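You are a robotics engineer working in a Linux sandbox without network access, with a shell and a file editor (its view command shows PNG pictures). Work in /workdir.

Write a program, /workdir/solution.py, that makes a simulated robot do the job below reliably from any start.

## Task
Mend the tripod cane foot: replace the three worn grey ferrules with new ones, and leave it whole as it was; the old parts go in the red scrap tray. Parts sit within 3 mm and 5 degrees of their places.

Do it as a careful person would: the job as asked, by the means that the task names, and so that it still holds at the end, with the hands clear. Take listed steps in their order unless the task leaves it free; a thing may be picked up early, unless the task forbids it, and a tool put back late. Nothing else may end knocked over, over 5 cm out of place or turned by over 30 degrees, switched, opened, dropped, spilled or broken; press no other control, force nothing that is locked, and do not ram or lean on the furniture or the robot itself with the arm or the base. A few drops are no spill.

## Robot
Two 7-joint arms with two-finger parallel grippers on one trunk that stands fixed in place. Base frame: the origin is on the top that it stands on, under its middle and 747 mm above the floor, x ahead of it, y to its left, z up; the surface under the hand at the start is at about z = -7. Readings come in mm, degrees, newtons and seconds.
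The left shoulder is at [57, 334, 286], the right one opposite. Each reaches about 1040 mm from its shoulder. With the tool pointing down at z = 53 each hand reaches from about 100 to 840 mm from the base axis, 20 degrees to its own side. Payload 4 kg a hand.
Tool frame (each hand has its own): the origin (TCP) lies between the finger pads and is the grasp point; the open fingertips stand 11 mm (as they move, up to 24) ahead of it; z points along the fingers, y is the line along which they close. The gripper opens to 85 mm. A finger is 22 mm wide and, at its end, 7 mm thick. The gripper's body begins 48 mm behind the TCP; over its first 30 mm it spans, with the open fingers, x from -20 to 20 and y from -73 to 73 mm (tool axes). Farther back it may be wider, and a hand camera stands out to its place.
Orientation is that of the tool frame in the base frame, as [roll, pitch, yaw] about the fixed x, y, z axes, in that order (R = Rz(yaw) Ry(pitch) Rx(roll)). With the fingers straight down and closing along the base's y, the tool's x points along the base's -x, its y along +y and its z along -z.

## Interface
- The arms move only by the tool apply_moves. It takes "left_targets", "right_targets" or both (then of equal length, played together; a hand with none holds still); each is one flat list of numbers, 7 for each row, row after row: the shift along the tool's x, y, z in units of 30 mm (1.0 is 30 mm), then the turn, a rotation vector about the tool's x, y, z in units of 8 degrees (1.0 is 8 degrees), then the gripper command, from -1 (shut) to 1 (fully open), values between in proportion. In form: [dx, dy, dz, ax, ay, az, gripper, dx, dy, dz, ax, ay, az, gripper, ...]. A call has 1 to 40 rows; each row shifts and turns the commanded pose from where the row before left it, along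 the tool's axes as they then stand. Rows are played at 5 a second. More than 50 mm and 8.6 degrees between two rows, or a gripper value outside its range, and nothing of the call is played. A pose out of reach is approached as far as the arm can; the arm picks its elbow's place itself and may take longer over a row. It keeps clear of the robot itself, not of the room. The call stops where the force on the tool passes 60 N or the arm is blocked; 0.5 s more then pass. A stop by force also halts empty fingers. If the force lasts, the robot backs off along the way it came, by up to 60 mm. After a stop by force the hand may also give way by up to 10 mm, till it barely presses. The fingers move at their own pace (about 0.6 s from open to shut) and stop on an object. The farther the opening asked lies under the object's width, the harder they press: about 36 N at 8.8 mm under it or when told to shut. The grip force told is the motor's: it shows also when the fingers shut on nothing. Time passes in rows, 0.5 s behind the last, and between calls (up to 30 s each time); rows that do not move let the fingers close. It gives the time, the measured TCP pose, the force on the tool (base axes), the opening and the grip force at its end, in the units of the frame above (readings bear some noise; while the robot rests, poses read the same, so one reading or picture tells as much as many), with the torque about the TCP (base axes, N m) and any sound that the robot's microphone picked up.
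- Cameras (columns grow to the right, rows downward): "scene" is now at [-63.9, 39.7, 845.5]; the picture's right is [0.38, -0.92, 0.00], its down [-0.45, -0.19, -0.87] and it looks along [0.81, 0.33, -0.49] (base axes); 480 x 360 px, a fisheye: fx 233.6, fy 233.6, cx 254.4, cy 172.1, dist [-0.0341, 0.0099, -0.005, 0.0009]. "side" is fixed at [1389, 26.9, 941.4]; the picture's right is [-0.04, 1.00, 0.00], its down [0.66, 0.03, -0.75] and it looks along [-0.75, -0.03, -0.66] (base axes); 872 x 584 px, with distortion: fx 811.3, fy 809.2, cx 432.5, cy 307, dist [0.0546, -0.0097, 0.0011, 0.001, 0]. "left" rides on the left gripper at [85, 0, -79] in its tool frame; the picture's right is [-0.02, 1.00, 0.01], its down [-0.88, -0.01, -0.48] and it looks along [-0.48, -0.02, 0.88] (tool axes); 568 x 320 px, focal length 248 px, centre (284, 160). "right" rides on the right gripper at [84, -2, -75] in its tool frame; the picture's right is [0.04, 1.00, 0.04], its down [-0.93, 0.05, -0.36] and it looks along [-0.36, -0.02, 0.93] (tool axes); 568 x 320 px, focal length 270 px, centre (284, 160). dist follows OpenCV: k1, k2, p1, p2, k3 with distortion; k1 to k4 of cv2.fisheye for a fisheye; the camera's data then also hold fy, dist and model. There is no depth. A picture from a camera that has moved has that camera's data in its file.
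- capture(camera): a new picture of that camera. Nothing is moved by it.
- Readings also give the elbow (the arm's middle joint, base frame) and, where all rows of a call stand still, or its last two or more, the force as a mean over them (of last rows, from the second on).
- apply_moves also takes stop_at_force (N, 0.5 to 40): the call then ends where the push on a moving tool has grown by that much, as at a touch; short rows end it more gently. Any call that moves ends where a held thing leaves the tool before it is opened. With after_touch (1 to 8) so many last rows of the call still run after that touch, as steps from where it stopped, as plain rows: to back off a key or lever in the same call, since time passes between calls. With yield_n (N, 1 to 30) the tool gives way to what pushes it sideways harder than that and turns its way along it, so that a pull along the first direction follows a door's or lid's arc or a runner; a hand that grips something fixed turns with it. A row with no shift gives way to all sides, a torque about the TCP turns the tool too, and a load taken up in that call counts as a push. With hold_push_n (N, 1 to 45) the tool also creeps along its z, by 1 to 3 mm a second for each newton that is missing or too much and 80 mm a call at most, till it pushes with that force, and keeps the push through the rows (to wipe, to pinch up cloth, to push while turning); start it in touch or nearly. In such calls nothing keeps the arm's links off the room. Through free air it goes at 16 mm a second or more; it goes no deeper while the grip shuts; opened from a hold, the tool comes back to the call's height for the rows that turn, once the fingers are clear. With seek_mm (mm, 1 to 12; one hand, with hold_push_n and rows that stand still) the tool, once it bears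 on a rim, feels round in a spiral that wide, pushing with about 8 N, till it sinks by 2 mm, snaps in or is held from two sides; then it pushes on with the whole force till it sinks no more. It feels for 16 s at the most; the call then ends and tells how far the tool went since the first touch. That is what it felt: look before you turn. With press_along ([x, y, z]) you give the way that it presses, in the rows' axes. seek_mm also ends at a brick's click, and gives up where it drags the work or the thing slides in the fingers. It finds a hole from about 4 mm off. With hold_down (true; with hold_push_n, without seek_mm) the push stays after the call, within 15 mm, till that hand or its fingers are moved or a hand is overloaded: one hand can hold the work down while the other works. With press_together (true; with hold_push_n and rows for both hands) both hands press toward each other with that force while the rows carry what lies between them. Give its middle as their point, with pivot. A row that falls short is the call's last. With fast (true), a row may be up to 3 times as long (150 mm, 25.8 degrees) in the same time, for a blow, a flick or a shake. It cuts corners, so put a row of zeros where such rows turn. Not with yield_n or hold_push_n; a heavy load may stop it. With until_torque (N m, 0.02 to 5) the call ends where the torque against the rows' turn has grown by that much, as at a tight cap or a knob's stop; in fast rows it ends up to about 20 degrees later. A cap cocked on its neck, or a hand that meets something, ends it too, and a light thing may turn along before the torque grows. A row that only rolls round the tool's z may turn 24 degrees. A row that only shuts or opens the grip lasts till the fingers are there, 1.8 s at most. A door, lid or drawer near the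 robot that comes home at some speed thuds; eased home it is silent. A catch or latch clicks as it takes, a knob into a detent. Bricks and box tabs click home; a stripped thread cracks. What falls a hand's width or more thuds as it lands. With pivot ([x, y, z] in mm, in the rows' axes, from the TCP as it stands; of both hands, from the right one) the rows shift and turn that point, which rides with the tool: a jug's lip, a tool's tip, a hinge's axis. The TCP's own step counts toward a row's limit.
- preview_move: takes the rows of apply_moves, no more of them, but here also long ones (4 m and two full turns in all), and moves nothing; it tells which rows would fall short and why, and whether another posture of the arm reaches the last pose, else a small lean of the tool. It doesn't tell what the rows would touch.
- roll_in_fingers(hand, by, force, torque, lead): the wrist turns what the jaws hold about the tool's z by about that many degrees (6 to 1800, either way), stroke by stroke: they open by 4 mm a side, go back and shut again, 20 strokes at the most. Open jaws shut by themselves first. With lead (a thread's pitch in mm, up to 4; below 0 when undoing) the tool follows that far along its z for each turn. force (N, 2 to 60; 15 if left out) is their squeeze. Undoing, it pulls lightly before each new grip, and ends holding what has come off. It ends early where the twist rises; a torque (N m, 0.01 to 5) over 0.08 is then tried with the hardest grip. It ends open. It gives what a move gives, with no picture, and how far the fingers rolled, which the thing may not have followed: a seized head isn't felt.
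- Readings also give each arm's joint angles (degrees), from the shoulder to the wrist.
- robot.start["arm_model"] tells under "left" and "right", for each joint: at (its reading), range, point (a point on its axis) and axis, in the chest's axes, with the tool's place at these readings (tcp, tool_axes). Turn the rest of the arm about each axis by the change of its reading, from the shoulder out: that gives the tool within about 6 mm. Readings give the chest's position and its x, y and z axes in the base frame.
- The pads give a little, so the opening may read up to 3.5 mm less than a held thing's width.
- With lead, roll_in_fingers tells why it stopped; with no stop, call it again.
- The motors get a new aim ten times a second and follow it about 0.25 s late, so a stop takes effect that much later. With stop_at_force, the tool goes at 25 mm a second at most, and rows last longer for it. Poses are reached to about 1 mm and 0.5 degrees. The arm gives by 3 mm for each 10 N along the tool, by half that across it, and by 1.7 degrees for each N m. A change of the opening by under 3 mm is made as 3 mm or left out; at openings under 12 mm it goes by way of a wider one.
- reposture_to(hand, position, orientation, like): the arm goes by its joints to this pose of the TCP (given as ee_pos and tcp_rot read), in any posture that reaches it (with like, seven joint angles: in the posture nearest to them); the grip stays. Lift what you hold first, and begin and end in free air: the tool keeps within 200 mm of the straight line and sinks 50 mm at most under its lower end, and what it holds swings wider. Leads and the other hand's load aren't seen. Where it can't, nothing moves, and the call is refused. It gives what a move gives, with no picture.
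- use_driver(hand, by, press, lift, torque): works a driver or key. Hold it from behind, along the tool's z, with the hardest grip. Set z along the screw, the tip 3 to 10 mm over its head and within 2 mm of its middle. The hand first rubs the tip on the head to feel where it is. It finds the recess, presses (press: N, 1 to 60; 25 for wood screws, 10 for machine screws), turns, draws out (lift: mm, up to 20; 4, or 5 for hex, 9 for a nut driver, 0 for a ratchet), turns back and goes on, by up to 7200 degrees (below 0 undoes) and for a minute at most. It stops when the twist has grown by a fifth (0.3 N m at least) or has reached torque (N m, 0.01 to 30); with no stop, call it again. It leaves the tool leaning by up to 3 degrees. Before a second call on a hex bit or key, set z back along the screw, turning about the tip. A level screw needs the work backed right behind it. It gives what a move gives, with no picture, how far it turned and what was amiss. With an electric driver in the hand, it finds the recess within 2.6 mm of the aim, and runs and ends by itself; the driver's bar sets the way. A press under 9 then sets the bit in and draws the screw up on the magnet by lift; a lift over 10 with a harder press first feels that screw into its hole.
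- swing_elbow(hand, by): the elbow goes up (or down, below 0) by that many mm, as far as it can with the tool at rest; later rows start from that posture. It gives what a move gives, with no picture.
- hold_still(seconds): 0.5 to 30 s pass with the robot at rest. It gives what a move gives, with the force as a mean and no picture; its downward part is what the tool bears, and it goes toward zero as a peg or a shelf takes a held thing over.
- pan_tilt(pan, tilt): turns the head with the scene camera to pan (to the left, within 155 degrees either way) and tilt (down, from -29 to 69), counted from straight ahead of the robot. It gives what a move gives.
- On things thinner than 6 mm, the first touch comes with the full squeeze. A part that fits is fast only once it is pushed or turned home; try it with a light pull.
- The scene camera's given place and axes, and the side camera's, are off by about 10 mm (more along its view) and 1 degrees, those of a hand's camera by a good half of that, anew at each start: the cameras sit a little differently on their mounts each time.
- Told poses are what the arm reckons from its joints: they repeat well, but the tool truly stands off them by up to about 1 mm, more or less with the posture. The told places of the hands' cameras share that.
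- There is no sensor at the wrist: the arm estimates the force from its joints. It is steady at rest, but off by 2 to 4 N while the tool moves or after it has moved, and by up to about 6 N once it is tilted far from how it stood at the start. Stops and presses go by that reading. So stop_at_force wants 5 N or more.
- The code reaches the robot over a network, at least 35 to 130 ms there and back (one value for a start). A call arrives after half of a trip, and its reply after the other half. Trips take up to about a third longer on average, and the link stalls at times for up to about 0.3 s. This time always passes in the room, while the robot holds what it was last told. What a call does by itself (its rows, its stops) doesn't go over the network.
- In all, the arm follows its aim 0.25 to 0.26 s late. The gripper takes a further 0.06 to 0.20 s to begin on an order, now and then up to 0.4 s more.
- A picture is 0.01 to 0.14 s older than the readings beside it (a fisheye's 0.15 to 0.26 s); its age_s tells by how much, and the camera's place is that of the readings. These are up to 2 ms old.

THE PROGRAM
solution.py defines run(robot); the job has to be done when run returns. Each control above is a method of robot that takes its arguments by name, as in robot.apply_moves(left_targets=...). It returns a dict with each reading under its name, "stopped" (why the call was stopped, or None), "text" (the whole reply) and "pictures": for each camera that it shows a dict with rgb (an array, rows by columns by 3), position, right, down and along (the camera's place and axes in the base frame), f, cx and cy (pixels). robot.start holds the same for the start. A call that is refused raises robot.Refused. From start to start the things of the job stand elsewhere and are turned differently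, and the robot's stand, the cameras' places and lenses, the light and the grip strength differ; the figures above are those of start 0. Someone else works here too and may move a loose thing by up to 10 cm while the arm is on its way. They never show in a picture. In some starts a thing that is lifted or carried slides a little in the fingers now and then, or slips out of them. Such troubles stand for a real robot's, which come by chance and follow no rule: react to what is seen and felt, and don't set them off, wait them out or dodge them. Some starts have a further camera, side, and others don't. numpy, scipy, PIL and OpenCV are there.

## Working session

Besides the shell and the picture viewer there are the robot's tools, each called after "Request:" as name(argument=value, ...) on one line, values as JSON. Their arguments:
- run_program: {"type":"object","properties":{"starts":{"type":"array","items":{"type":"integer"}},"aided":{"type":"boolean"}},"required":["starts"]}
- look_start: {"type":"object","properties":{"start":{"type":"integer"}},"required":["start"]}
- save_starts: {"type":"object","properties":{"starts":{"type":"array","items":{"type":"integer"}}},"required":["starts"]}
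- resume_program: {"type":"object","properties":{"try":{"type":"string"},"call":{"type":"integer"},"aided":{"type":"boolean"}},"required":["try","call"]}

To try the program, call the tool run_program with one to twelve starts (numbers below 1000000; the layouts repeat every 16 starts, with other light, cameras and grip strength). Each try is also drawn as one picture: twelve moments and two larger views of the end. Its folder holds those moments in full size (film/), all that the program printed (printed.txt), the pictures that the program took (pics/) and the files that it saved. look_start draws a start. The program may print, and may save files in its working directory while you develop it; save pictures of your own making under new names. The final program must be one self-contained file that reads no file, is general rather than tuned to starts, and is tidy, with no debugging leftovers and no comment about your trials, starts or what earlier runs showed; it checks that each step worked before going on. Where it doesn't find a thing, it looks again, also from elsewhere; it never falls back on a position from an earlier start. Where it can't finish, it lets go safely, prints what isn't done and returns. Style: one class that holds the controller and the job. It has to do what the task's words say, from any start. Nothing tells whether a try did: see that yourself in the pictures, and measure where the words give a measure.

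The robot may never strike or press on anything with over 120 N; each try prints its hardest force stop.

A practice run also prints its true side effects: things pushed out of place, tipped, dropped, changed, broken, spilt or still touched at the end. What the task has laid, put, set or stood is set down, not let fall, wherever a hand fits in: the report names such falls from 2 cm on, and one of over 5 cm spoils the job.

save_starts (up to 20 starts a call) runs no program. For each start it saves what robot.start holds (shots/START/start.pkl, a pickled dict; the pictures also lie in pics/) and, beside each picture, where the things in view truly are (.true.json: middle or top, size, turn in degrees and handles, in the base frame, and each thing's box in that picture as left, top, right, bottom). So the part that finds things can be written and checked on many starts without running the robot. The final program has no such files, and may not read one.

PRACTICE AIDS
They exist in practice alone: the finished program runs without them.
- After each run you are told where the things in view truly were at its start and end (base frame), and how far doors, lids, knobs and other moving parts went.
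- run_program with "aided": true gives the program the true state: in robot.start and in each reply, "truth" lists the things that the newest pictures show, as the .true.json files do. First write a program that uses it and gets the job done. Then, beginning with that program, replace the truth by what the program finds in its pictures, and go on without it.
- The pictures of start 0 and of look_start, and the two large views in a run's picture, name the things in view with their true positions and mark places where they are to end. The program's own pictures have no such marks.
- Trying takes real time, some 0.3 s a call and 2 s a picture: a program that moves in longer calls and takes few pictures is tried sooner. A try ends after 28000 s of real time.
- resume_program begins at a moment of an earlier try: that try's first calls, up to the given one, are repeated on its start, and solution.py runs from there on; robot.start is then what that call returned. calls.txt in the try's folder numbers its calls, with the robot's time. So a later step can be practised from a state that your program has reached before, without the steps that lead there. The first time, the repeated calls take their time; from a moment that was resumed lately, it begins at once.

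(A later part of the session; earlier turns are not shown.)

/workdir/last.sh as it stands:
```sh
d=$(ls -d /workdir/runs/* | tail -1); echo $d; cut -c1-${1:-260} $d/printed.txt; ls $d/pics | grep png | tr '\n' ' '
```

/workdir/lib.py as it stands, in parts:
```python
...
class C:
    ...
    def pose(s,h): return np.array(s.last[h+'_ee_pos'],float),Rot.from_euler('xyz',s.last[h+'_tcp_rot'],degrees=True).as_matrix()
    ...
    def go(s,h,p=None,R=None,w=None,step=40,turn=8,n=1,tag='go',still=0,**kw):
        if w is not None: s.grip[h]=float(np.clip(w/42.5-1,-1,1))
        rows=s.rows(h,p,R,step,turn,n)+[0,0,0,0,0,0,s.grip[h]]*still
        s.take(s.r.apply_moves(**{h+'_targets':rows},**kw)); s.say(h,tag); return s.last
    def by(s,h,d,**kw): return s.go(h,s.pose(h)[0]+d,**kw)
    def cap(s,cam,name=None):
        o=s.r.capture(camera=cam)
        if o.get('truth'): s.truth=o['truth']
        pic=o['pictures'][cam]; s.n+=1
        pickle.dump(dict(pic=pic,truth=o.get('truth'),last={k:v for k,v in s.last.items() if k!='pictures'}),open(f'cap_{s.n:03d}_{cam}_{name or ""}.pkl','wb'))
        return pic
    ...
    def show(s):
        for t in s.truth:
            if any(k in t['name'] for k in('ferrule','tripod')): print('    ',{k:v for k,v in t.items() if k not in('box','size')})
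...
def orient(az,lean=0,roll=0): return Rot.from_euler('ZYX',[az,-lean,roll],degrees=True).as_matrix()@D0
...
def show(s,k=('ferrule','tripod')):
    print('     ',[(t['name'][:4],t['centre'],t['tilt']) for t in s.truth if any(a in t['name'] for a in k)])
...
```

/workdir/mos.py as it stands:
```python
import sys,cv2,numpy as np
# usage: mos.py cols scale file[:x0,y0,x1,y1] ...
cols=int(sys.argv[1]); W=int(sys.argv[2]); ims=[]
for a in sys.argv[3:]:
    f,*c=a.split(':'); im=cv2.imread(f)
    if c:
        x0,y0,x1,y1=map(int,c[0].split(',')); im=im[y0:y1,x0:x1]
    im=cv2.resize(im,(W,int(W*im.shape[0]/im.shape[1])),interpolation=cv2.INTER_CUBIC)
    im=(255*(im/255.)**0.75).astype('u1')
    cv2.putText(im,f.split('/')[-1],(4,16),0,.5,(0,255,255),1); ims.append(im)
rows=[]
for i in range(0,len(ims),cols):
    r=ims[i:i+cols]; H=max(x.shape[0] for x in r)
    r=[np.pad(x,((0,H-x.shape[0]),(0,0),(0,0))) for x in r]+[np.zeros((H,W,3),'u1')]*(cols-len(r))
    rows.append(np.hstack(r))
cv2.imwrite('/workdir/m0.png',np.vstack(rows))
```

Request:
resume_program(try="009_start14", call=23, aided=true)

```text
start 14: the program ran to its end; ended at 99 s after 48 calls; force stops 0; side effects: qc new2 is still touched; picture: runs/010_start14/film.png
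truly, at the start (base frame, mm): new black ferrule middle [672.0, 157.0, 22.0], turned -28.0 degrees; new black ferrule middle [563.0, 81.0, 22.0], turned 160.0 degrees; new black ferrule middle [416.0, 32.0, 22.0], turned -126.0 degrees; worn grey ferrule middle [586.0, -142.0, 92.0], turned 85.0 degrees; worn grey ferrule middle [601.0, 22.0, 92.0], turned 85.0 degrees; worn grey ferrule middle [452.0, -47.0, 92.0], turned 85.0 degrees; scrap top [515.0, -234.0, 8.0], turned -108.0 degrees; tripod cane foot middle [523.0, -54.0, 53.0], turned 85.0 degrees; cane repair board middle [547.0, -56.0, 14.0], turned 85.0 degrees; red scrap tray middle [515.0, -234.0, 19.0], turned -108.0 degrees; blue shorts middle [578.0, 383.0, 26.0], its own corners (two of the hem, then the upper outer ends) [[628.0, 370.0, -5.0], [632.0, 489.0, -5.0], [526.0, 512.0, -1.0], [487.0, 366.0, -3.0]], the middle of its top edge [567.0, 463.0, -5.0], 19% lying open; muscle stimulator middle [289.0, -398.0, 52.0], turned -5.0 degrees; suction unit middle [548.0, -422.0, 52.0], turned -5.0 degrees
truly, at the end (base frame, mm): new black ferrule middle [672.0, 155.0, 22.0], turned -28.0 degrees; new black ferrule middle [564.0, 78.0, 22.0], turned 160.0 degrees; new black ferrule middle [594.0, -145.0, 111.0], turned 152.0 degrees; worn grey ferrule middle [514.0, -236.0, 26.0], turned 131.0 degrees; worn grey ferrule middle [605.0, 13.0, 102.0], turned 86.0 degrees; worn grey ferrule middle [458.0, -60.0, 105.0], turned 86.0 degrees; scrap top [515.0, -236.0, 8.0], turned -108.0 degrees; tripod cane foot middle [526.0, -60.0, 60.0], turned 86.0 degrees; cane repair board middle [547.0, -58.0, 14.0], turned 85.0 degrees; red scrap tray middle [515.0, -236.0, 19.0], turned -108.0 degrees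; blue shorts middle [578.0, 383.0, 26.0], its own corners (two of the hem, then the upper outer ends) [[628.0, 370.0, -5.0], [632.0, 489.0, -5.0], [526.0, 512.0, -1.0], [487.0, 366.0, -3.0]], the middle of its top edge [567.0, 463.0, -5.0], 19% lying open; suction unit middle [548.0, -422.0, 52.0], turned -5.0 degrees; green plug middle [621.0, -530.0, 11.0], turned -85.0 degrees; muscle stimulator middle [289.0, -398.0, 52.0], turned -5.0 degrees; electrotherapy board middle [410.0, -500.0, -1.0], turned -5.0 degrees
24.0, -57.0, 53.0], 0)]
touch right t 82.6 [588.2, -144.6, 134.4] [180.0, -0.1, 19.8] F [-0.1, -0.7, 2.3] T [0.05, 0.13, 0.03] w 18.0 78.4 stopped in row 9 (right hand): the force on the tool changed by as much as was asked; the commanded pose now lies on the row's line, as far along as the tool got ["stopped in row 9 (right hand): the force on the tool changed by as much as was asked; the commanded pose now lies on the row's line, as far along as the tool got"]
      [('new ', [672.0, 155.0, 22.0], 0), ('new ', [564.0, 78.0, 22.0], 0), ('new ', [588.0, -144.0, 118.0], 0), ('worn', [514.0, -236.0, 26.0], 0), ('worn', [602.0, 19.0, 92.0], 0), ('worn', [453.0, -51.0, 92.0], 0), ('trip', [524.0, -57.0, 53.0], 0)]
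push right t 84.1 [588.4, -144.5, 134.4] [180.0, -0.2, 19.8] F [-1.1, -1.6, 7.4] T [0.05, 0.18, 0.05] w 18.0 78.3  
push right t 85.4 [589.0, -145.1, 134.1] [179.9, -0.2, 19.8] F [0.0, -2.8, 12.1] T [0.02, 0.26, 0.01] w 18.0 78.3  
push right t 86.6 [589.5, -145.3, 130.8] [179.8, 0.0, 19.8] F [0.4, -1.8, 10.3] T [-0.25, 0.09, 0.08] w 18.0 78.4  
push right t 87.8 [589.8, -145.5, 130.4] [179.7, -0.1, 19.8] F [1.7, -2.7, 14.8] T [-0.28, 0.14, 0.17] w 18.0 78.7  
push right t 89.0 [589.7, -145.3, 130.0] [179.7, -0.2, 19.8] F [0.0, -3.3, 17.8] T [-0.24, -0.02, 0.12] w 18.0 78.0  
push right t 90.2 [589.8, -145.3, 129.8] [179.6, -0.2, 19.8] F [-0.9, -3.9, 22.7] T [-0.29, 0.07, 0.13] w 18.0 77.9  
push right t 91.5 [590.3, -145.5, 129.9] [179.6, -0.2, 19.7] F [-1.0, -4.2, 27.1] T [-0.34, 0.07, 0.13] w 18.0 78.7  
push right t 92.7 [590.8, -145.5, 129.6] [179.5, -0.4, 19.7] F [-0.5, -4.6, 32.0] T [-0.4, 0.06, 0.13] w 18.0 78.5  
push right t 93.9 [591.6, -145.0, 129.2] [179.4, -0.5, 19.7] F [-0.8, -4.6, 34.9] T [-0.4, 0.04, 0.12] w 18.0 78.2  
push right t 95.2 [592.1, -145.0, 128.8] [179.3, -0.8, 19.7] F [-0.1, -4.9, 39.4] T [-0.43, -0.01, 0.12] w 18.0 78.6  
push right t 96.4 [592.8, -144.9, 128.5] [179.2, -1.0, 19.6] F [0.6, -5.3, 44.1] T [-0.44, -0.05, 0.1] w 18.0 78.4  
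push right t 97.6 [593.7, -144.9, 128.0] [179.2, -1.2, 19.6] F [0.6, -5.3, 47.2] T [-0.42, -0.18, 0.21] w 18.0 79.2  
push right t 98.9 [594.5, -145.1, 127.3] [179.1, -1.6, 19.6] F [1.4, -4.7, 52.0] T [-0.41, -0.24, 0.12] w 18.0 78.6  
      [('new ', [672.0, 155.0, 22.0], 0), ('new ', [564.0, 78.0, 22.0], 0), ('new ', [594.0, -145.0, 111.0], 3), ('worn', [514.0, -236.0, 26.0], 0), ('worn', [605.0, 13.0, 102.0], 7), ('worn', [458.0, -60.0, 105.0], 7), ('trip', [526.0, -60.0, 60.0], 7)]
```

```bash
/workdir/last.sh 330 | sed "s/('new ', \[[56][0-9.]*, [0-9.]*, 22.0\], 0), //g; s/; the commanded.*//"
```

```text
/workdir/runs/010_start14
go left t 43.5 [571.1, -107.9, 59.5] [179.5, 36.3, 114.5] F [1.9, -1.0, 5.7] T [-0.36, -0.24, 0.01] w 15.9 86.4  
go right t 44.9 [586.9, -143.9, 172.8] [179.8, 19.9, -65.4] F [0.9, -0.2, -1.3] T [0.02, 0.22, 0.05] w 33.5 87.0  
go left t 46.0 [571.1, -108.0, 59.5] [179.6, 36.2, 114.5] F [2.0, -0.9, 2.1] T [-0.41, -0.28, 0.0] w 15.9 86.9  
go left t 47.6 [571.2, -107.9, 59.6] [179.3, 36.1, 114.4] F [0.1, 0.7, -0.2] T [-0.1, -0.06, 0.02] w 32.0 0.0  
go right t 48.6 [607.4, -194.1, 192.6] [179.8, 20.1, -65.5] F [-0.3, 0.2, 0.4] T [-0.23, 0.04, 0.07] w 33.5 86.8  
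go left t 50.3 [570.2, -107.3, 156.4] [-179.9, 35.1, 114.9] F [-0.1, 1.0, -0.9] T [-0.2, 0.1, -0.06] w 32.0 0.0  
go left t 54.9 [450.0, 251.0, 249.7] [179.9, 0.1, -30.0] F [-1.0, -0.9, -0.9] T [0.06, -0.25, 0.16] w 32.0 0.0  
      [('new ', [417.0, 30.0, 22.0], 0), ('worn', [607.0, -193.0, 178.0], 2), ('worn', [602.0, 19.0, 92.0], 0), ('worn', [453.0, -51.0, 92.0], 0), ('trip', [524.0, -57.0, 53.0], 0)]
[ 588.12177826 -145.03778516  111.        ]
go right t 57.1 [515.4, -236.6, 169.6] [-179.6, 19.9, -17.8] F [2.2, 0.0, -0.5] T [-0.03, 0.48, 0.04] w 33.5 86.6  
[405.0, -505.2, 451.1]
go right t 59.0 [514.2, -236.8, 52.6] [179.5, 19.9, -18.0] F [0.6, -1.3, 1.5] T [0.11, 0.12, -0.06] w 33.5 86.5  
touch right t 61.6 [514.1, -235.9, 41.4] [179.6, 20.0, -18.0] F [0.4, -0.1, 1.7] T [0.0, 0.11, 0.05] w 33.5 86.8 stopped in row 9 (right hand): the force on the tool changed by as much as was asked
      [('new ', [417.0, 30.0, 22.0], 0), ('worn', [513.0, -235.0, 27.0], 2), ('worn', [602.0, 19.0, 92.0], 0), ('worn', [453.0, -51.0, 92.0], 0), ('trip', [524.0, -57.0, 53.0], 0)]
go right t 62.9 [514.2, -236.0, 41.3] [179.6, 20.0, -18.0] F [0.5, -0.3, 1.2] T [-0.03, 0.08, 0.06] w 50.4 0.1  
go right t 65.1 [514.2, -236.5, 191.7] [179.7, 19.9, -18.0] F [0.5, -1.7, 0.3] T [0.19, 0.15, -0.1] w 50.4 0.1  
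      [('new ', [417.0, 30.0, 22.0], 0), ('worn', [514.0, -236.0, 26.0], 0), ('worn', [602.0, 19.0, 92.0], 0), ('worn', [453.0, -51.0, 92.0], 0), ('trip', [524.0, -57.0, 53.0], 0)]
go right t 69.0 [417.2, 30.5, 190.9] [-179.8, 0.1, 100.0] F [0.6, -1.3, 0.4] T [0.17, 0.15, -0.01] w 56.4 0.1  
[447.0, -276.0, 442.0]
go right t 70.5 [417.1, 29.8, 82.5] [-179.8, 0.0, 99.8] F [-0.2, -1.6, 0.9] T [0.08, 0.04, 0.09] w 56.4 0.0  
go right t 72.3 [417.3, 30.2, 36.8] [179.8, 0.1, 100.3] F [0.2, 0.4, 1.7] T [-0.16, 0.24, -0.02] w 56.4 0.1  
go right t 74.5 [417.6, 30.4, 38.8] [179.7, 0.0, 100.3] F [-1.1, -2.1, 3.9] T [-0.03, 0.04, 0.11] w 18.0 78.4  
go right t 75.9 [416.8, 29.9, 177.6] [179.7, 0.0, 100.4] F [1.0, -0.5, -0.8] T [-0.01, 0.21, -0.02] w 18.0 78.6  
      [('new ', [416.0, 30.0, 161.0], 1), ('worn', [514.0, -236.0, 26.0], 0), ('worn', [602.0, 19.0, 92.0], 0), ('worn', [453.0, -51.0, 92.0], 0), ('trip', [524.0, -57.0, 53.0], 0)]
go right t 79.2 [587.8, -146.0, 170.0] [179.9, -0.1, 19.7] F [-0.8, -0.6, 0.5] T [-0.07, -0.01, 0.14] w 18.0 78.7  
go right t 80.0 [588.2, -144.3, 146.4] [180.0, -0.2, 19.8] F [-0.8, -1.5, 0.5] T [0.12, -0.17, -0.04] w 18.0 79.4  
      [('new ', [588.0, -144.0, 130.0], 0), ('worn', [514.0, -236.0, 26.0], 0), ('worn', [602.0, 19.0, 92.0], 0), ('worn', [453.0, -51.0, 92.0], 0), ('trip', [524.0, -57.0, 53.0], 0)]
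touch right t 82.6 [588.2, -144.6, 134.4] [180.0, -0.1, 19.8] F [-0.1, -0.7, 2.3] T [0.05, 0.13, 0.03] w 18.0 78.4 stopped in row 9 (right hand): the force on the tool changed by as much as was asked
      [('new ', [588.0, -144.0, 118.0], 0), ('worn', [514.0, -236.0, 26.0], 0), ('worn', [602.0, 19.0, 92.0], 0), ('worn', [453.0, -51.0, 92.0], 0), ('trip', [524.0, -57.0, 53.0], 0)]
push right t 84.1 [588.4, -144.5, 134.4] [180.0, -0.2, 19.8] F [-1.1, -1.6, 7.4] T [0.05, 0.18, 0.05] w 18.0 78.3  
push right t 85.4 [589.0, -145.1, 134.1] [179.9, -0.2, 19.8] F [0.0, -2.8, 12.1] T [0.02, 0.26, 0.01] w 18.0 78.3  
push right t 86.6 [589.5, -145.3, 130.8] [179.8, 0.0, 19.8] F [0.4, -1.8, 10.3] T [-0.25, 0.09, 0.08] w 18.0 78.4  
push right t 87.8 [589.8, -145.5, 130.4] [179.7, -0.1, 19.8] F [1.7, -2.7, 14.8] T [-0.28, 0.14, 0.17] w 18.0 78.7  
push right t 89.0 [589.7, -145.3, 130.0] [179.7, -0.2, 19.8] F [0.0, -3.3, 17.8] T [-0.24, -0.02, 0.12] w 18.0 78.0  
push right t 90.2 [589.8, -145.3, 129.8] [179.6, -0.2, 19.8] F [-0.9, -3.9, 22.7] T [-0.29, 0.07, 0.13] w 18.0 77.9  
push right t 91.5 [590.3, -145.5, 129.9] [179.6, -0.2, 19.7] F [-1.0, -4.2, 27.1] T [-0.34, 0.07, 0.13] w 18.0 78.7  
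push right t 92.7 [590.8, -145.5, 129.6] [179.5, -0.4, 19.7] F [-0.5, -4.6, 32.0] T [-0.4, 0.06, 0.13] w 18.0 78.5  
push right t 93.9 [591.6, -145.0, 129.2] [179.4, -0.5, 19.7] F [-0.8, -4.6, 34.9] T [-0.4, 0.04, 0.12] w 18.0 78.2  
push right t 95.2 [592.1, -145.0, 128.8] [179.3, -0.8, 19.7] F [-0.1, -4.9, 39.4] T [-0.43, -0.01, 0.12] w 18.0 78.6  
push right t 96.4 [592.8, -144.9, 128.5] [179.2, -1.0, 19.6] F [0.6, -5.3, 44.1] T [-0.44, -0.05, 0.1] w 18.0 78.4  
push right t 97.6 [593.7, -144.9, 128.0] [179.2, -1.2, 19.6] F [0.6, -5.3, 47.2] T [-0.42, -0.18, 0.21] w 18.0 79.2  
push right t 98.9 [594.5, -145.1, 127.3] [179.1, -1.6, 19.6] F [1.4, -4.7, 52.0] T [-0.41, -0.24, 0.12] w 18.0 78.6  
      [('new ', [594.0, -145.0, 111.0], 3), ('worn', [514.0, -236.0, 26.0], 0), ('worn', [605.0, 13.0, 102.0], 7), ('worn', [458.0, -60.0, 105.0], 7), ('trip', [526.0, -60.0, 60.0], 7)]
042_side.png 045_right.png 048_side.png 051_side.png 052_right.png 055_right.png 057_right.png 062_right.png 063_side.png 067_right.png 068_side.png 070_right.png 071_side.png 088_right.png 089_side.png 
```

```bash
cd /workdir/runs/010_start14/pics; python3 /workdir/mos.py 3 660 042_side.png:220,270,520,440 052_right.png 055_right.png 057_right.png 062_right.png 067_right.png 068_side.png:220,270,520,440 089_side.png:220,270,520,440 088_right.png
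```

```text
(no output)
```

View /workdir/m0.png

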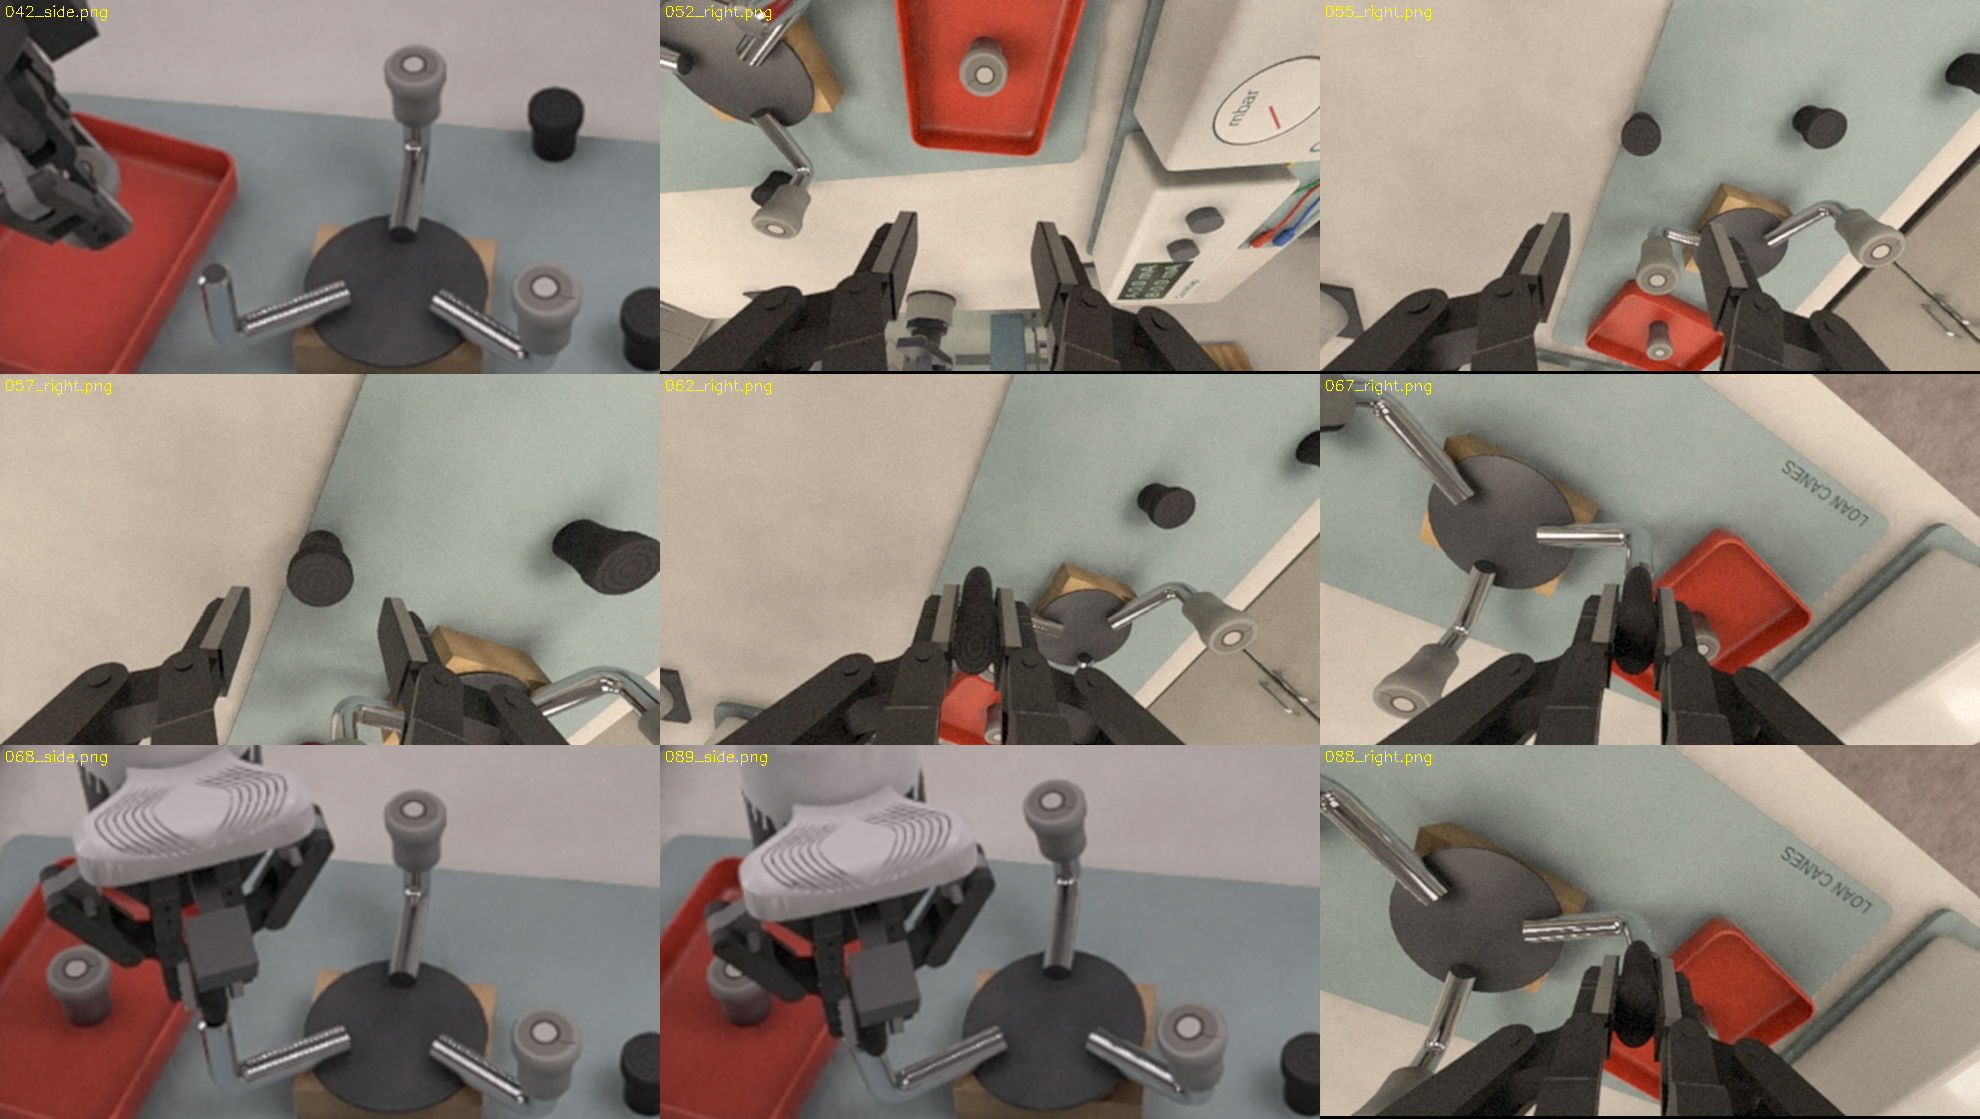

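```bash
cd /workdir; grep -E " 72.3 | 74.5 " runs/010_start14/calls.txt; cat > e7.py <<'E'
def run(robot):
    c=C(robot); h='right'; leg=np.array([588.1,-145,111]); hub=np.array([547.7,-59,38]); e=(leg-hub)*[1,1,0]/95
    for w in (36,32,28,24,40,31):
        c.go(h,w=w,still=2,tag=f'w{w}')
    c.by(h,[0,0,140]); c.cap(h); c.cap('side'); c.show()
    R=orient(-65)
    c.go(h,leg+[0,0,60],R); c.go(h,leg+[0,0,35],R)
    c.go('left',w=0)
    Rh=orient(115,-20); tip=hub-20*e
    c.go('left',tip-24*Rh[:,2]+[0,0,110],Rh)
    c.go('left',tip-24*Rh[:,2]+[0,0,10],Rh,step=20)
    c.by('left',[0,0,-20],step=2,stop_at_force=6,tag='touch')
    for i in range(4):
        F=np.array(c.last['left_contact_force']); c.by('left',(F-[0,0,35])*[.25,.25,.4],n=3,tag='hold')
    c.cap(h); c.cap('side'); c.show(); c.cap('left')
    c.by(h,[0,0,-40],step=2,stop_at_force=6,tag='touch'); c.cap(h); c.cap('side'); c.show()
    for i in range(18):
        c.by(h,[0,0,-3],n=3,tag='push')
        if i%3==2: c.cap('side'); c.show()
        if c.last['right_contact_force'][2]>48 or c.pose(h)[0][2]<95: break
    c.cap(h); c.cap('side'); c.show()
E
cat lib.py e7.py > solution.py
```

```text
45 72.3 s apply_moves
46 74.5 s apply_moves
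```

Request:
resume_program(try="010_start14", call=45, aided=true)

```text
start 14: the program ran to its end; ended at 119 s after 36 calls; force stops 0; side effects: qc foot is still touched; qc new2 is still touched; picture: runs/011_start14/film.png
truly, at the start (base frame, mm): new black ferrule middle [672.0, 157.0, 22.0], turned -28.0 degrees; new black ferrule middle [563.0, 81.0, 22.0], turned 160.0 degrees; new black ferrule middle [416.0, 32.0, 22.0], turned -126.0 degrees; worn grey ferrule middle [586.0, -142.0, 92.0], turned 85.0 degrees; worn grey ferrule middle [601.0, 22.0, 92.0], turned 85.0 degrees; worn grey ferrule middle [452.0, -47.0, 92.0], turned 85.0 degrees; scrap top [515.0, -234.0, 8.0], turned -108.0 degrees; tripod cane foot middle [523.0, -54.0, 53.0], turned 85.0 degrees; cane repair board middle [547.0, -56.0, 14.0], turned 85.0 degrees; red scrap tray middle [515.0, -234.0, 19.0], turned -108.0 degrees; blue shorts middle [578.0, 383.0, 26.0], its own corners (two of the hem, then the upper outer ends) [[628.0, 370.0, -5.0], [632.0, 489.0, -5.0], [526.0, 512.0, -1.0], [487.0, 366.0, -3.0]], the middle of its top edge [567.0, 463.0, -5.0], 19% lying open; muscle stimulator middle [289.0, -398.0, 52.0], turned -5.0 degrees; suction unit middle [548.0, -422.0, 52.0], turned -5.0 degrees
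truly, at the end (base frame, mm): new black ferrule middle [673.0, 155.0, 22.0], turned -28.0 degrees; new black ferrule middle [564.0, 78.0, 22.0], turned 160.0 degrees; new black ferrule middle [589.0, -145.0, 93.0], turned 65.0 degrees; worn grey ferrule middle [514.0, -236.0, 26.0], turned 131.0 degrees; worn grey ferrule middle [602.0, 19.0, 92.0], turned 85.0 degrees; worn grey ferrule middle [454.0, -51.0, 92.0], turned 85.0 degrees; scrap top [516.0, -236.0, 8.0], turned -108.0 degrees; tripod cane foot middle [524.0, -57.0, 53.0], turned 85.0 degrees; cane repair board middle [548.0, -58.0, 14.0], turned 85.0 degrees; red scrap tray middle [516.0, -236.0, 19.0], turned -108.0 degrees; suction unit middle [548.0, -422.0, 52.0], turned -5.0 degrees; muscle stimulator middle [289.0, -398.0, 52.0], turned -5.0 degrees; green plug middle [621.0, -530.0, 11.0], turned -85.0 degrees; electrotherapy board middle [410.0, -500.0, -1.0], turned -5.0 degrees; blue shorts middle [578.0, 383.0, 26.0], its own corners (two of the hem, then the upper outer ends) [[628.0, 370.0, -5.0], [632.0, 489.0, -5.0], [526.0, 512.0, -1.0], [487.0, 366.0, -3.0]], the middle of its top edge [567.0, 463.0, -5.0], 19% lying open; yellow lead middle [406.0, -539.0, 6.0]
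[-8.1, 5.0, 28.5] T [0.34, 0.2, 0.14] w 0.0 76.6  
hold left t 102.4 [536.4, -33.6, 63.3] [179.1, 20.9, 114.5] F [-6.2, 3.9, 31.9] T [0.32, 0.05, 0.14] w 0.0 76.7  
hold left t 103.6 [536.3, -33.5, 63.3] [179.0, 21.3, 114.4] F [-4.4, 1.0, 32.0] T [0.21, 0.02, 0.11] w 0.0 76.2  
      [('new ', [672.0, 155.0, 22.0], 0), ('new ', [564.0, 78.0, 22.0], 0), ('new ', [587.0, -145.0, 131.0], 1), ('worn', [514.0, -236.0, 26.0], 0), ('worn', [602.0, 19.0, 92.0], 0), ('worn', [454.0, -51.0, 92.0], 0), ('trip', [524.0, -57.0, 53.0], 0)]
touch right t 108.6 [588.2, -145.5, 108.4] [-179.7, -0.5, -64.7] F [0.9, 0.0, 4.9] T [-0.17, 0.11, 0.07] w 34.0 15.3  
      [('new ', [672.0, 155.0, 22.0], 0), ('new ', [564.0, 78.0, 22.0], 0), ('new ', [588.0, -145.0, 93.0], 1), ('worn', [514.0, -236.0, 26.0], 0), ('worn', [602.0, 19.0, 92.0], 0), ('worn', [454.0, -51.0, 92.0], 0), ('trip', [524.0, -57.0, 53.0], 0)]
push right t 110.2 [588.4, -145.0, 108.3] [-179.8, -0.6, -64.7] F [-0.1, -0.6, 9.4] T [-0.2, 0.17, 0.07] w 34.0 15.1  
push right t 111.4 [588.9, -144.6, 108.0] [-179.5, -0.6, -64.7] F [0.1, -0.1, 13.8] T [-0.16, 0.14, 0.06] w 34.0 15.0  
push right t 112.6 [589.0, -144.8, 106.8] [-179.4, -0.6, -64.7] F [-1.4, -1.1, 17.7] T [-0.11, 0.09, 0.15] w 34.0 16.1  
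      [('new ', [673.0, 155.0, 22.0], 0), ('new ', [564.0, 78.0, 22.0], 0), ('new ', [588.0, -144.0, 93.0], 0), ('worn', [514.0, -236.0, 26.0], 0), ('worn', [602.0, 19.0, 92.0], 0), ('worn', [454.0, -51.0, 92.0], 0), ('trip', [524.0, -57.0, 53.0], 0)]
push right t 114.0 [589.2, -144.8, 104.1] [-179.4, -0.6, -64.7] F [-2.0, -1.7, 16.8] T [-0.07, 0.09, 0.14] w 34.0 15.9  
push right t 115.3 [589.3, -144.8, 100.9] [-179.4, -0.6, -64.7] F [-2.4, -1.5, 17.1] T [-0.02, 0.09, 0.16] w 33.5 15.6  
push right t 116.5 [589.3, -144.9, 97.6] [-179.4, -0.6, -64.7] F [-2.0, -1.6, 16.3] T [0.03, 0.22, 0.07] w 33.5 14.8  
      [('new ', [673.0, 155.0, 22.0], 0), ('new ', [564.0, 78.0, 22.0], 0), ('new ', [589.0, -145.0, 93.0], 0), ('worn', [514.0, -236.0, 26.0], 0), ('worn', [602.0, 19.0, 92.0], 0), ('worn', [454.0, -51.0, 92.0], 0), ('trip', [524.0, -57.0, 53.0], 0)]
push right t 118.9 [589.4, -145.0, 94.6] [-179.4, -0.5, -64.6] F [-1.9, -1.7, 18.9] T [-0.03, 0.21, 0.23] w 34.8 24.8  
      [('new ', [673.0, 155.0, 22.0], 0), ('new ', [564.0, 78.0, 22.0], 0), ('new ', [589.0, -145.0, 93.0], 0), ('worn', [514.0, -236.0, 26.0], 0), ('worn', [602.0, 19.0, 92.0], 0), ('worn', [454.0, -51.0, 92.0], 0), ('trip', [524.0, -57.0, 53.0], 0)]
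```

```bash
/workdir/last.sh 330 | sed "s/('new ', \[[56][0-9.]*, [0-9.]*, 22.0\], 0), //g; s/; the commanded.*//; s/('worn', \[51[^)]*), //"
```

```text
/workdir/runs/011_start14
w36 right t 73.7 [417.0, 30.0, 36.8] [179.8, 0.1, 100.3] F [-0.2, -1.5, 1.0] T [0.08, 0.07, 0.1] w 36.4 0.0  
w32 right t 75.3 [417.1, 30.0, 37.1] [179.8, 0.0, 100.3] F [-0.2, -1.5, 1.1] T [0.08, 0.05, 0.1] w 31.2 3.0  
w28 right t 76.8 [417.1, 30.0, 37.2] [179.8, 0.0, 100.3] F [-0.2, -1.6, 1.7] T [0.09, 0.05, 0.1] w 28.8 4.9  
w24 right t 78.7 [417.1, 30.0, 36.8] [179.8, 0.1, 100.3] F [-0.2, -1.7, 1.8] T [0.11, 0.11, 0.26] w 25.2 12.4  
w40 right t 80.3 [417.1, 30.0, 36.8] [179.8, 0.1, 100.3] F [0.0, -1.7, 1.4] T [0.11, 0.12, 0.27] w 40.0 0.0  
w31 right t 81.8 [417.1, 30.0, 37.0] [179.8, 0.1, 100.3] F [-0.1, -1.7, 2.0] T [0.11, 0.12, 0.26] w 31.6 1.9  
go right t 83.3 [417.1, 29.3, 177.7] [179.7, -0.2, 100.3] F [-0.7, -0.9, -1.9] T [-0.09, -0.07, 0.0] w 31.6 2.1  
      [('new ', [416.0, 30.0, 163.0], 0), ('worn', [602.0, 19.0, 92.0], 0), ('worn', [453.0, -51.0, 92.0], 0), ('trip', [524.0, -57.0, 53.0], 0)]
go right t 88.4 [587.9, -145.2, 171.1] [179.9, 0.2, -65.4] F [-1.2, 0.4, 0.4] T [-0.19, -0.19, -0.03] w 31.6 2.1  
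go right t 89.2 [588.0, -145.5, 146.3] [-179.8, -0.5, -64.7] F [-0.1, -0.3, 2.4] T [-0.05, 0.03, 0.06] w 31.6 2.1  
go left t 90.3 [450.3, 250.8, 249.9] [179.9, 0.1, -29.9] F [-1.3, -0.6, -1.2] T [0.02, -0.28, 0.14] w 0.0 68.7  
go left t 94.9 [535.1, -33.8, 170.2] [-179.8, 20.0, 115.1] F [-0.5, -0.2, -2.0] T [-0.1, -0.05, -0.11] w 0.0 68.3  
go left t 96.5 [536.3, -32.6, 70.8] [179.7, 20.0, 114.7] F [-0.1, -0.9, -0.6] T [0.05, 0.0, 0.07] w 0.0 68.6  
touch left t 98.6 [535.9, -32.9, 63.8] [179.8, 20.0, 114.7] F [-0.7, -0.9, -1.0] T [0.12, -0.03, 0.13] w 0.0 76.7 stopped in row 7 (left hand): the force on the tool changed by as much as was asked
hold left t 99.8 [536.7, -33.7, 63.4] [179.7, 20.2, 114.7] F [-7.9, 4.5, 20.4] T [0.32, 0.17, 0.18] w 0.0 76.7  
hold left t 101.0 [536.6, -33.6, 63.3] [179.4, 20.6, 114.6] F [-8.1, 5.0, 28.5] T [0.34, 0.2, 0.14] w 0.0 76.6  
hold left t 102.4 [536.4, -33.6, 63.3] [179.1, 20.9, 114.5] F [-6.2, 3.9, 31.9] T [0.32, 0.05, 0.14] w 0.0 76.7  
hold left t 103.6 [536.3, -33.5, 63.3] [179.0, 21.3, 114.4] F [-4.4, 1.0, 32.0] T [0.21, 0.02, 0.11] w 0.0 76.2  
      [('new ', [587.0, -145.0, 131.0], 1), ('worn', [602.0, 19.0, 92.0], 0), ('worn', [454.0, -51.0, 92.0], 0), ('trip', [524.0, -57.0, 53.0], 0)]
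touch right t 108.6 [588.2, -145.5, 108.4] [-179.7, -0.5, -64.7] F [0.9, 0.0, 4.9] T [-0.17, 0.11, 0.07] w 34.0 15.3  
      [('new ', [588.0, -145.0, 93.0], 1), ('worn', [602.0, 19.0, 92.0], 0), ('worn', [454.0, -51.0, 92.0], 0), ('trip', [524.0, -57.0, 53.0], 0)]
push right t 110.2 [588.4, -145.0, 108.3] [-179.8, -0.6, -64.7] F [-0.1, -0.6, 9.4] T [-0.2, 0.17, 0.07] w 34.0 15.1  
push right t 111.4 [588.9, -144.6, 108.0] [-179.5, -0.6, -64.7] F [0.1, -0.1, 13.8] T [-0.16, 0.14, 0.06] w 34.0 15.0  
push right t 112.6 [589.0, -144.8, 106.8] [-179.4, -0.6, -64.7] F [-1.4, -1.1, 17.7] T [-0.11, 0.09, 0.15] w 34.0 16.1  
      [('new ', [588.0, -144.0, 93.0], 0), ('worn', [602.0, 19.0, 92.0], 0), ('worn', [454.0, -51.0, 92.0], 0), ('trip', [524.0, -57.0, 53.0], 0)]
push right t 114.0 [589.2, -144.8, 104.1] [-179.4, -0.6, -64.7] F [-2.0, -1.7, 16.8] T [-0.07, 0.09, 0.14] w 34.0 15.9  
push right t 115.3 [589.3, -144.8, 100.9] [-179.4, -0.6, -64.7] F [-2.4, -1.5, 17.1] T [-0.02, 0.09, 0.16] w 33.5 15.6  
push right t 116.5 [589.3, -144.9, 97.6] [-179.4, -0.6, -64.7] F [-2.0, -1.6, 16.3] T [0.03, 0.22, 0.07] w 33.5 14.8  
      [('new ', [589.0, -145.0, 93.0], 0), ('worn', [602.0, 19.0, 92.0], 0), ('worn', [454.0, -51.0, 92.0], 0), ('trip', [524.0, -57.0, 53.0], 0)]
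push right t 118.9 [589.4, -145.0, 94.6] [-179.4, -0.5, -64.6] F [-1.9, -1.7, 18.9] T [-0.03, 0.21, 0.23] w 34.8 24.8  
      [('new ', [589.0, -145.0, 93.0], 0), ('worn', [602.0, 19.0, 92.0], 0), ('worn', [454.0, -51.0, 92.0], 0), ('trip', [524.0, -57.0, 53.0], 0)]
070_right.png 071_side.png 085_right.png 086_side.png 087_left.png 090_right.png 091_side.png 095_side.png 100_side.png 102_right.png 103_side.png 
```

```bash
cd /workdir; grep -E " 108.6 " runs/011_start14/calls.txt; cat > e8.py <<'E'
def run(robot):
    c=C(robot); h='right'
    c.go(h,w=0); c.cap(h)
    for i in range(18):
        c.by(h,[0,0,-3],n=3,tag='push')
        if i%3==2: c.cap('side'); c.show()
        if c.last['right_contact_force'][2]>50 or c.pose(h)[0][2]<95: break
    c.cap(h); c.cap('side'); c.show(); print([t for t in c.truth if 'ferr' in t['name'] and t['centre'][2]>80])
    for i in range(6):
        F=np.array(c.last['right_contact_force']); c.by(h,(F-[0,0,-10 if i>2 else 0])*[.2,.2,.4],n=4,tag='ease')
    c.cap('side'); c.show()
E
cat lib.py e8.py > solution.py
```

```text
68 108.6 s apply_moves
```

Request:
resume_program(try="011_start14", call=68, aided=true)

```text
start 14: the program ran to its end; ended at 133 s after 25 calls; force stops 0; side effects: qc foot is still touched; qc new2 is still touched; picture: runs/012_start14/film.png
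truly, at the start (base frame, mm): new black ferrule middle [672.0, 157.0, 22.0], turned -28.0 degrees; new black ferrule middle [563.0, 81.0, 22.0], turned 160.0 degrees; new black ferrule middle [416.0, 32.0, 22.0], turned -126.0 degrees; worn grey ferrule middle [586.0, -142.0, 92.0], turned 85.0 degrees; worn grey ferrule middle [601.0, 22.0, 92.0], turned 85.0 degrees; worn grey ferrule middle [452.0, -47.0, 92.0], turned 85.0 degrees; scrap top [515.0, -234.0, 8.0], turned -108.0 degrees; tripod cane foot middle [523.0, -54.0, 53.0], turned 85.0 degrees; cane repair board middle [547.0, -56.0, 14.0], turned 85.0 degrees; red scrap tray middle [515.0, -234.0, 19.0], turned -108.0 degrees; blue shorts middle [578.0, 383.0, 26.0], its own corners (two of the hem, then the upper outer ends) [[628.0, 370.0, -5.0], [632.0, 489.0, -5.0], [526.0, 512.0, -1.0], [487.0, 366.0, -3.0]], the middle of its top edge [567.0, 463.0, -5.0], 19% lying open; muscle stimulator middle [289.0, -398.0, 52.0], turned -5.0 degrees; suction unit middle [548.0, -422.0, 52.0], turned -5.0 degrees
truly, at the end (base frame, mm): new black ferrule middle [673.0, 155.0, 22.0], turned -28.0 degrees; new black ferrule middle [565.0, 78.0, 22.0], turned 160.0 degrees; new black ferrule middle [590.0, -143.0, 93.0], turned 68.0 degrees; worn grey ferrule middle [515.0, -236.0, 26.0], turned 132.0 degrees; worn grey ferrule middle [601.0, 20.0, 92.0], turned 86.0 degrees; worn grey ferrule middle [454.0, -52.0, 92.0], turned 86.0 degrees; scrap top [516.0, -236.0, 8.0], turned -108.0 degrees; tripod cane foot middle [525.0, -57.0, 53.0], turned 86.0 degrees; cane repair board middle [548.0, -58.0, 14.0], turned 85.0 degrees; red scrap tray middle [516.0, -236.0, 19.0], turned -108.0 degrees; suction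 unit middle [548.0, -422.0, 52.0], turned -5.0 degrees; muscle stimulator middle [289.0, -398.0, 52.0], turned -5.0 degrees; green plug middle [621.0, -530.0, 11.0], turned -85.0 degrees; electrotherapy board middle [410.0, -500.0, -1.0], turned -5.0 degrees; blue shorts middle [578.0, 383.0, 26.0], its own corners (two of the hem, then the upper outer ends) [[628.0, 370.0, -5.0], [632.0, 489.0, -5.0], [526.0, 512.0, -1.0], [487.0, 366.0, -3.0]], the middle of its top edge [567.0, 463.0, -5.0], 19% lying open; yellow lead middle [406.0, -539.0, 6.0]
[589.0, -145.1, 106.7] [-179.7, -0.8, -64.6] F [-6.3, -4.9, 36.1] T [-0.21, 0.58, 0.14] w 34.0 77.4  ['heard: snap']
push right t 120.5 [589.4, -145.0, 106.6] [-179.5, -0.8, -64.6] F [-8.4, -5.0, 42.7] T [-0.19, 0.43, 0.16] w 34.0 77.0  
push right t 121.8 [589.9, -144.7, 106.3] [-179.2, -0.8, -64.6] F [-8.9, -5.5, 48.0] T [-0.2, 0.33, 0.11] w 34.0 77.0  
      [('new ', [673.0, 155.0, 22.0], 0), ('new ', [564.0, 78.0, 22.0], 0), ('new ', [589.0, -144.0, 92.0], 0), ('worn', [514.0, -236.0, 26.0], 0), ('worn', [602.0, 19.0, 92.0], 0), ('worn', [454.0, -52.0, 92.0], 0), ('trip', [525.0, -57.0, 53.0], 0)]
push right t 123.1 [590.5, -144.4, 106.4] [-179.0, -0.7, -64.6] F [-8.5, -5.5, 49.2] T [-0.27, 0.49, 0.17] w 34.0 77.1  
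push right t 124.3 [591.2, -144.3, 106.1] [-178.6, -0.7, -64.6] F [-9.2, -6.9, 55.2] T [-0.18, 0.32, 0.22] w 34.0 77.4  
      [('new ', [673.0, 155.0, 22.0], 0), ('new ', [565.0, 78.0, 22.0], 0), ('new ', [591.0, -144.0, 92.0], 0), ('worn', [515.0, -236.0, 26.0], 0), ('worn', [601.0, 20.0, 93.0], 0), ('worn', [454.0, -53.0, 93.0], 0), ('trip', [525.0, -57.0, 53.0], 0)]
[{'name': 'new black ferrule', 'centre': [591.0, -144.0, 92.0], 'size': [34.0, 34.0, 37.0], 'yaw': 68.0, 'tilt': 0, 'foot_top_z': [73.0, 110.0]}, {'name': 'worn grey ferrule', 'centre': [601.0, 20.0, 93.0], 'size': [34.0, 34.0, 37.0], 'yaw': 86.0, 'tilt': 0, 'foot_top_z': [74.0, 111.0]}, {'name': 'worn grey ferrule', 'centre': [454.0, -53.0, 93.0], 'size': [34.0, 34.0, 37.0], 'yaw': 86.0, 'tilt': 0, 'foot_top_z': [74.0, 111.0]}]
ease right t 126.0 [591.1, -143.9, 106.5] [-178.4, -1.0, -64.7] F [5.1, 2.7, 18.1] T [-0.3, -0.22, 0.13] w 34.0 76.4  
ease right t 127.4 [591.0, -144.0, 106.5] [-178.4, -0.8, -64.7] F [6.1, 3.0, 7.3] T [-0.1, -0.25, 0.15] w 34.0 76.3  
ease right t 128.9 [591.0, -144.0, 106.5] [-178.6, -0.7, -64.7] F [1.1, 2.1, 4.1] T [0.14, -0.6, 0.2] w 34.0 75.7  
ease right t 130.3 [590.6, -144.1, 106.4] [-178.6, -0.6, -64.7] F [5.2, 4.3, -9.8] T [0.01, -0.7, 0.07] w 34.0 75.6  
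ease right t 131.8 [590.5, -144.0, 106.5] [-178.7, -0.7, -64.7] F [1.6, -0.5, -10.1] T [0.3, -0.63, -0.04] w 34.0 75.9  
ease right t 133.2 [590.7, -143.6, 107.1] [-178.8, -0.9, -64.6] F [0.8, 0.2, -10.9] T [0.17, -0.57, 0.0] w 34.0 75.3  
      [('new ', [673.0, 155.0, 22.0], 0), ('new ', [565.0, 78.0, 22.0], 0), ('new ', [590.0, -143.0, 93.0], 0), ('worn', [515.0, -236.0, 26.0], 0), ('worn', [601.0, 20.0, 92.0], 0), ('worn', [454.0, -52.0, 92.0], 0), ('trip', [525.0, -57.0, 53.0], 0)]
```

```bash
/workdir/last.sh 530 | sed "s/('new ', \[[56][0-9.]*, [0-9.]*, 22.0\], 0), //g; s/; the commanded.*//; s/('worn', \[51[^)]*), //" | head -22
```

```text
/workdir/runs/012_start14
go right t 110.2 [588.2, -145.0, 108.3] [-179.7, -0.6, -64.7] F [0.6, 0.0, 4.8] T [-0.18, 0.12, 0.06] w 34.0 76.5  
push right t 111.6 [588.5, -144.9, 108.2] [-179.7, -0.6, -64.7] F [-0.2, 0.0, 9.5] T [-0.19, 0.19, 0.07] w 34.0 76.6  
push right t 112.8 [588.5, -144.8, 108.2] [-179.6, -0.8, -64.7] F [-0.1, -1.3, 14.3] T [-0.24, 0.21, 0.07] w 34.0 76.5  
push right t 114.1 [588.6, -144.9, 108.1] [-179.6, -0.7, -64.7] F [-1.3, -0.9, 18.9] T [-0.24, 0.27, 0.08] w 34.0 77.3  
      [('new ', [588.0, -145.0, 93.0], 1), ('worn', [602.0, 19.0, 92.0], 0), ('worn', [454.0, -51.0, 92.0], 0), ('trip', [524.0, -57.0, 53.0], 0)]
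push right t 115.5 [588.7, -144.9, 108.0] [-179.6, -0.7, -64.7] F [-2.9, -1.7, 23.7] T [-0.25, 0.3, 0.08] w 34.0 77.0  
push right t 116.7 [588.8, -144.9, 107.9] [-179.5, -0.8, -64.7] F [-4.3, -2.4, 29.0] T [-0.25, 0.33, 0.07] w 34.0 76.8  
push right t 117.9 [589.1, -144.9, 107.8] [-179.4, -0.8, -64.6] F [-5.8, -3.7, 34.0] T [-0.26, 0.31, 0.09] w 34.0 77.1  
      [('new ', [589.0, -145.0, 93.0], 1), ('worn', [602.0, 19.0, 92.0], 0), ('worn', [454.0, -51.0, 92.0], 0), ('trip', [524.0, -57.0, 53.0], 0)]
push right t 119.3 [589.0, -145.1, 106.7] [-179.7, -0.8, -64.6] F [-6.3, -4.9, 36.1] T [-0.21, 0.58, 0.14] w 34.0 77.4  ['heard: snap']
push right t 120.5 [589.4, -145.0, 106.6] [-179.5, -0.8, -64.6] F [-8.4, -5.0, 42.7] T [-0.19, 0.43, 0.16] w 34.0 77.0  
push right t 121.8 [589.9, -144.7, 106.3] [-179.2, -0.8, -64.6] F [-8.9, -5.5, 48.0] T [-0.2, 0.33, 0.11] w 34.0 77.0  
      [('new ', [589.0, -144.0, 92.0], 0), ('worn', [602.0, 19.0, 92.0], 0), ('worn', [454.0, -52.0, 92.0], 0), ('trip', [525.0, -57.0, 53.0], 0)]
push right t 123.1 [590.5, -144.4, 106.4] [-179.0, -0.7, -64.6] F [-8.5, -5.5, 49.2] T [-0.27, 0.49, 0.17] w 34.0 77.1  
push right t 124.3 [591.2, -144.3, 106.1] [-178.6, -0.7, -64.6] F [-9.2, -6.9, 55.2] T [-0.18, 0.32, 0.22] w 34.0 77.4  
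      [('new ', [591.0, -144.0, 92.0], 0), ('worn', [601.0, 20.0, 93.0], 0), ('worn', [454.0, -53.0, 93.0], 0), ('trip', [525.0, -57.0, 53.0], 0)]
[{'name': 'new black ferrule', 'centre': [591.0, -144.0, 92.0], 'size': [34.0, 34.0, 37.0], 'yaw': 68.0, 'tilt': 0, 'foot_top_z': [73.0, 110.0]}, {'name': 'worn grey ferrule', 'centre': [601.0, 20.0, 93.0], 'size': [34.0, 34.0, 37.0], 'yaw': 86.0, 'tilt': 0, 'foot_top_z': [74.0, 111.0]}, {'name': 'worn grey ferrule', 'centre': [454.0, -53.0, 93.0], 'size': [34.0, 34.0, 37.0], 'yaw': 86.0, 'tilt': 0, 'foot_top_z': [74.0, 111.0]}]
ease right t 126.0 [591.1, -143.9, 106.5] [-178.4, -1.0, -64.7] F [5.1, 2.7, 18.1] T [-0.3, -0.22, 0.13] w 34.0 76.4  
ease right t 127.4 [591.0, -144.0, 106.5] [-178.4, -0.8, -64.7] F [6.1, 3.0, 7.3] T [-0.1, -0.25, 0.15] w 34.0 76.3  
ease right t 128.9 [591.0, -144.0, 106.5] [-178.6, -0.7, -64.7] F [1.1, 2.1, 4.1] T [0.14, -0.6, 0.2] w 34.0 75.7  
ease right t 130.3 [590.6, -144.1, 106.4] [-178.6, -0.6, -64.7] F [5.2, 4.3, -9.8] T [0.01, -0.7, 0.07] w 34.0 75.6  
```

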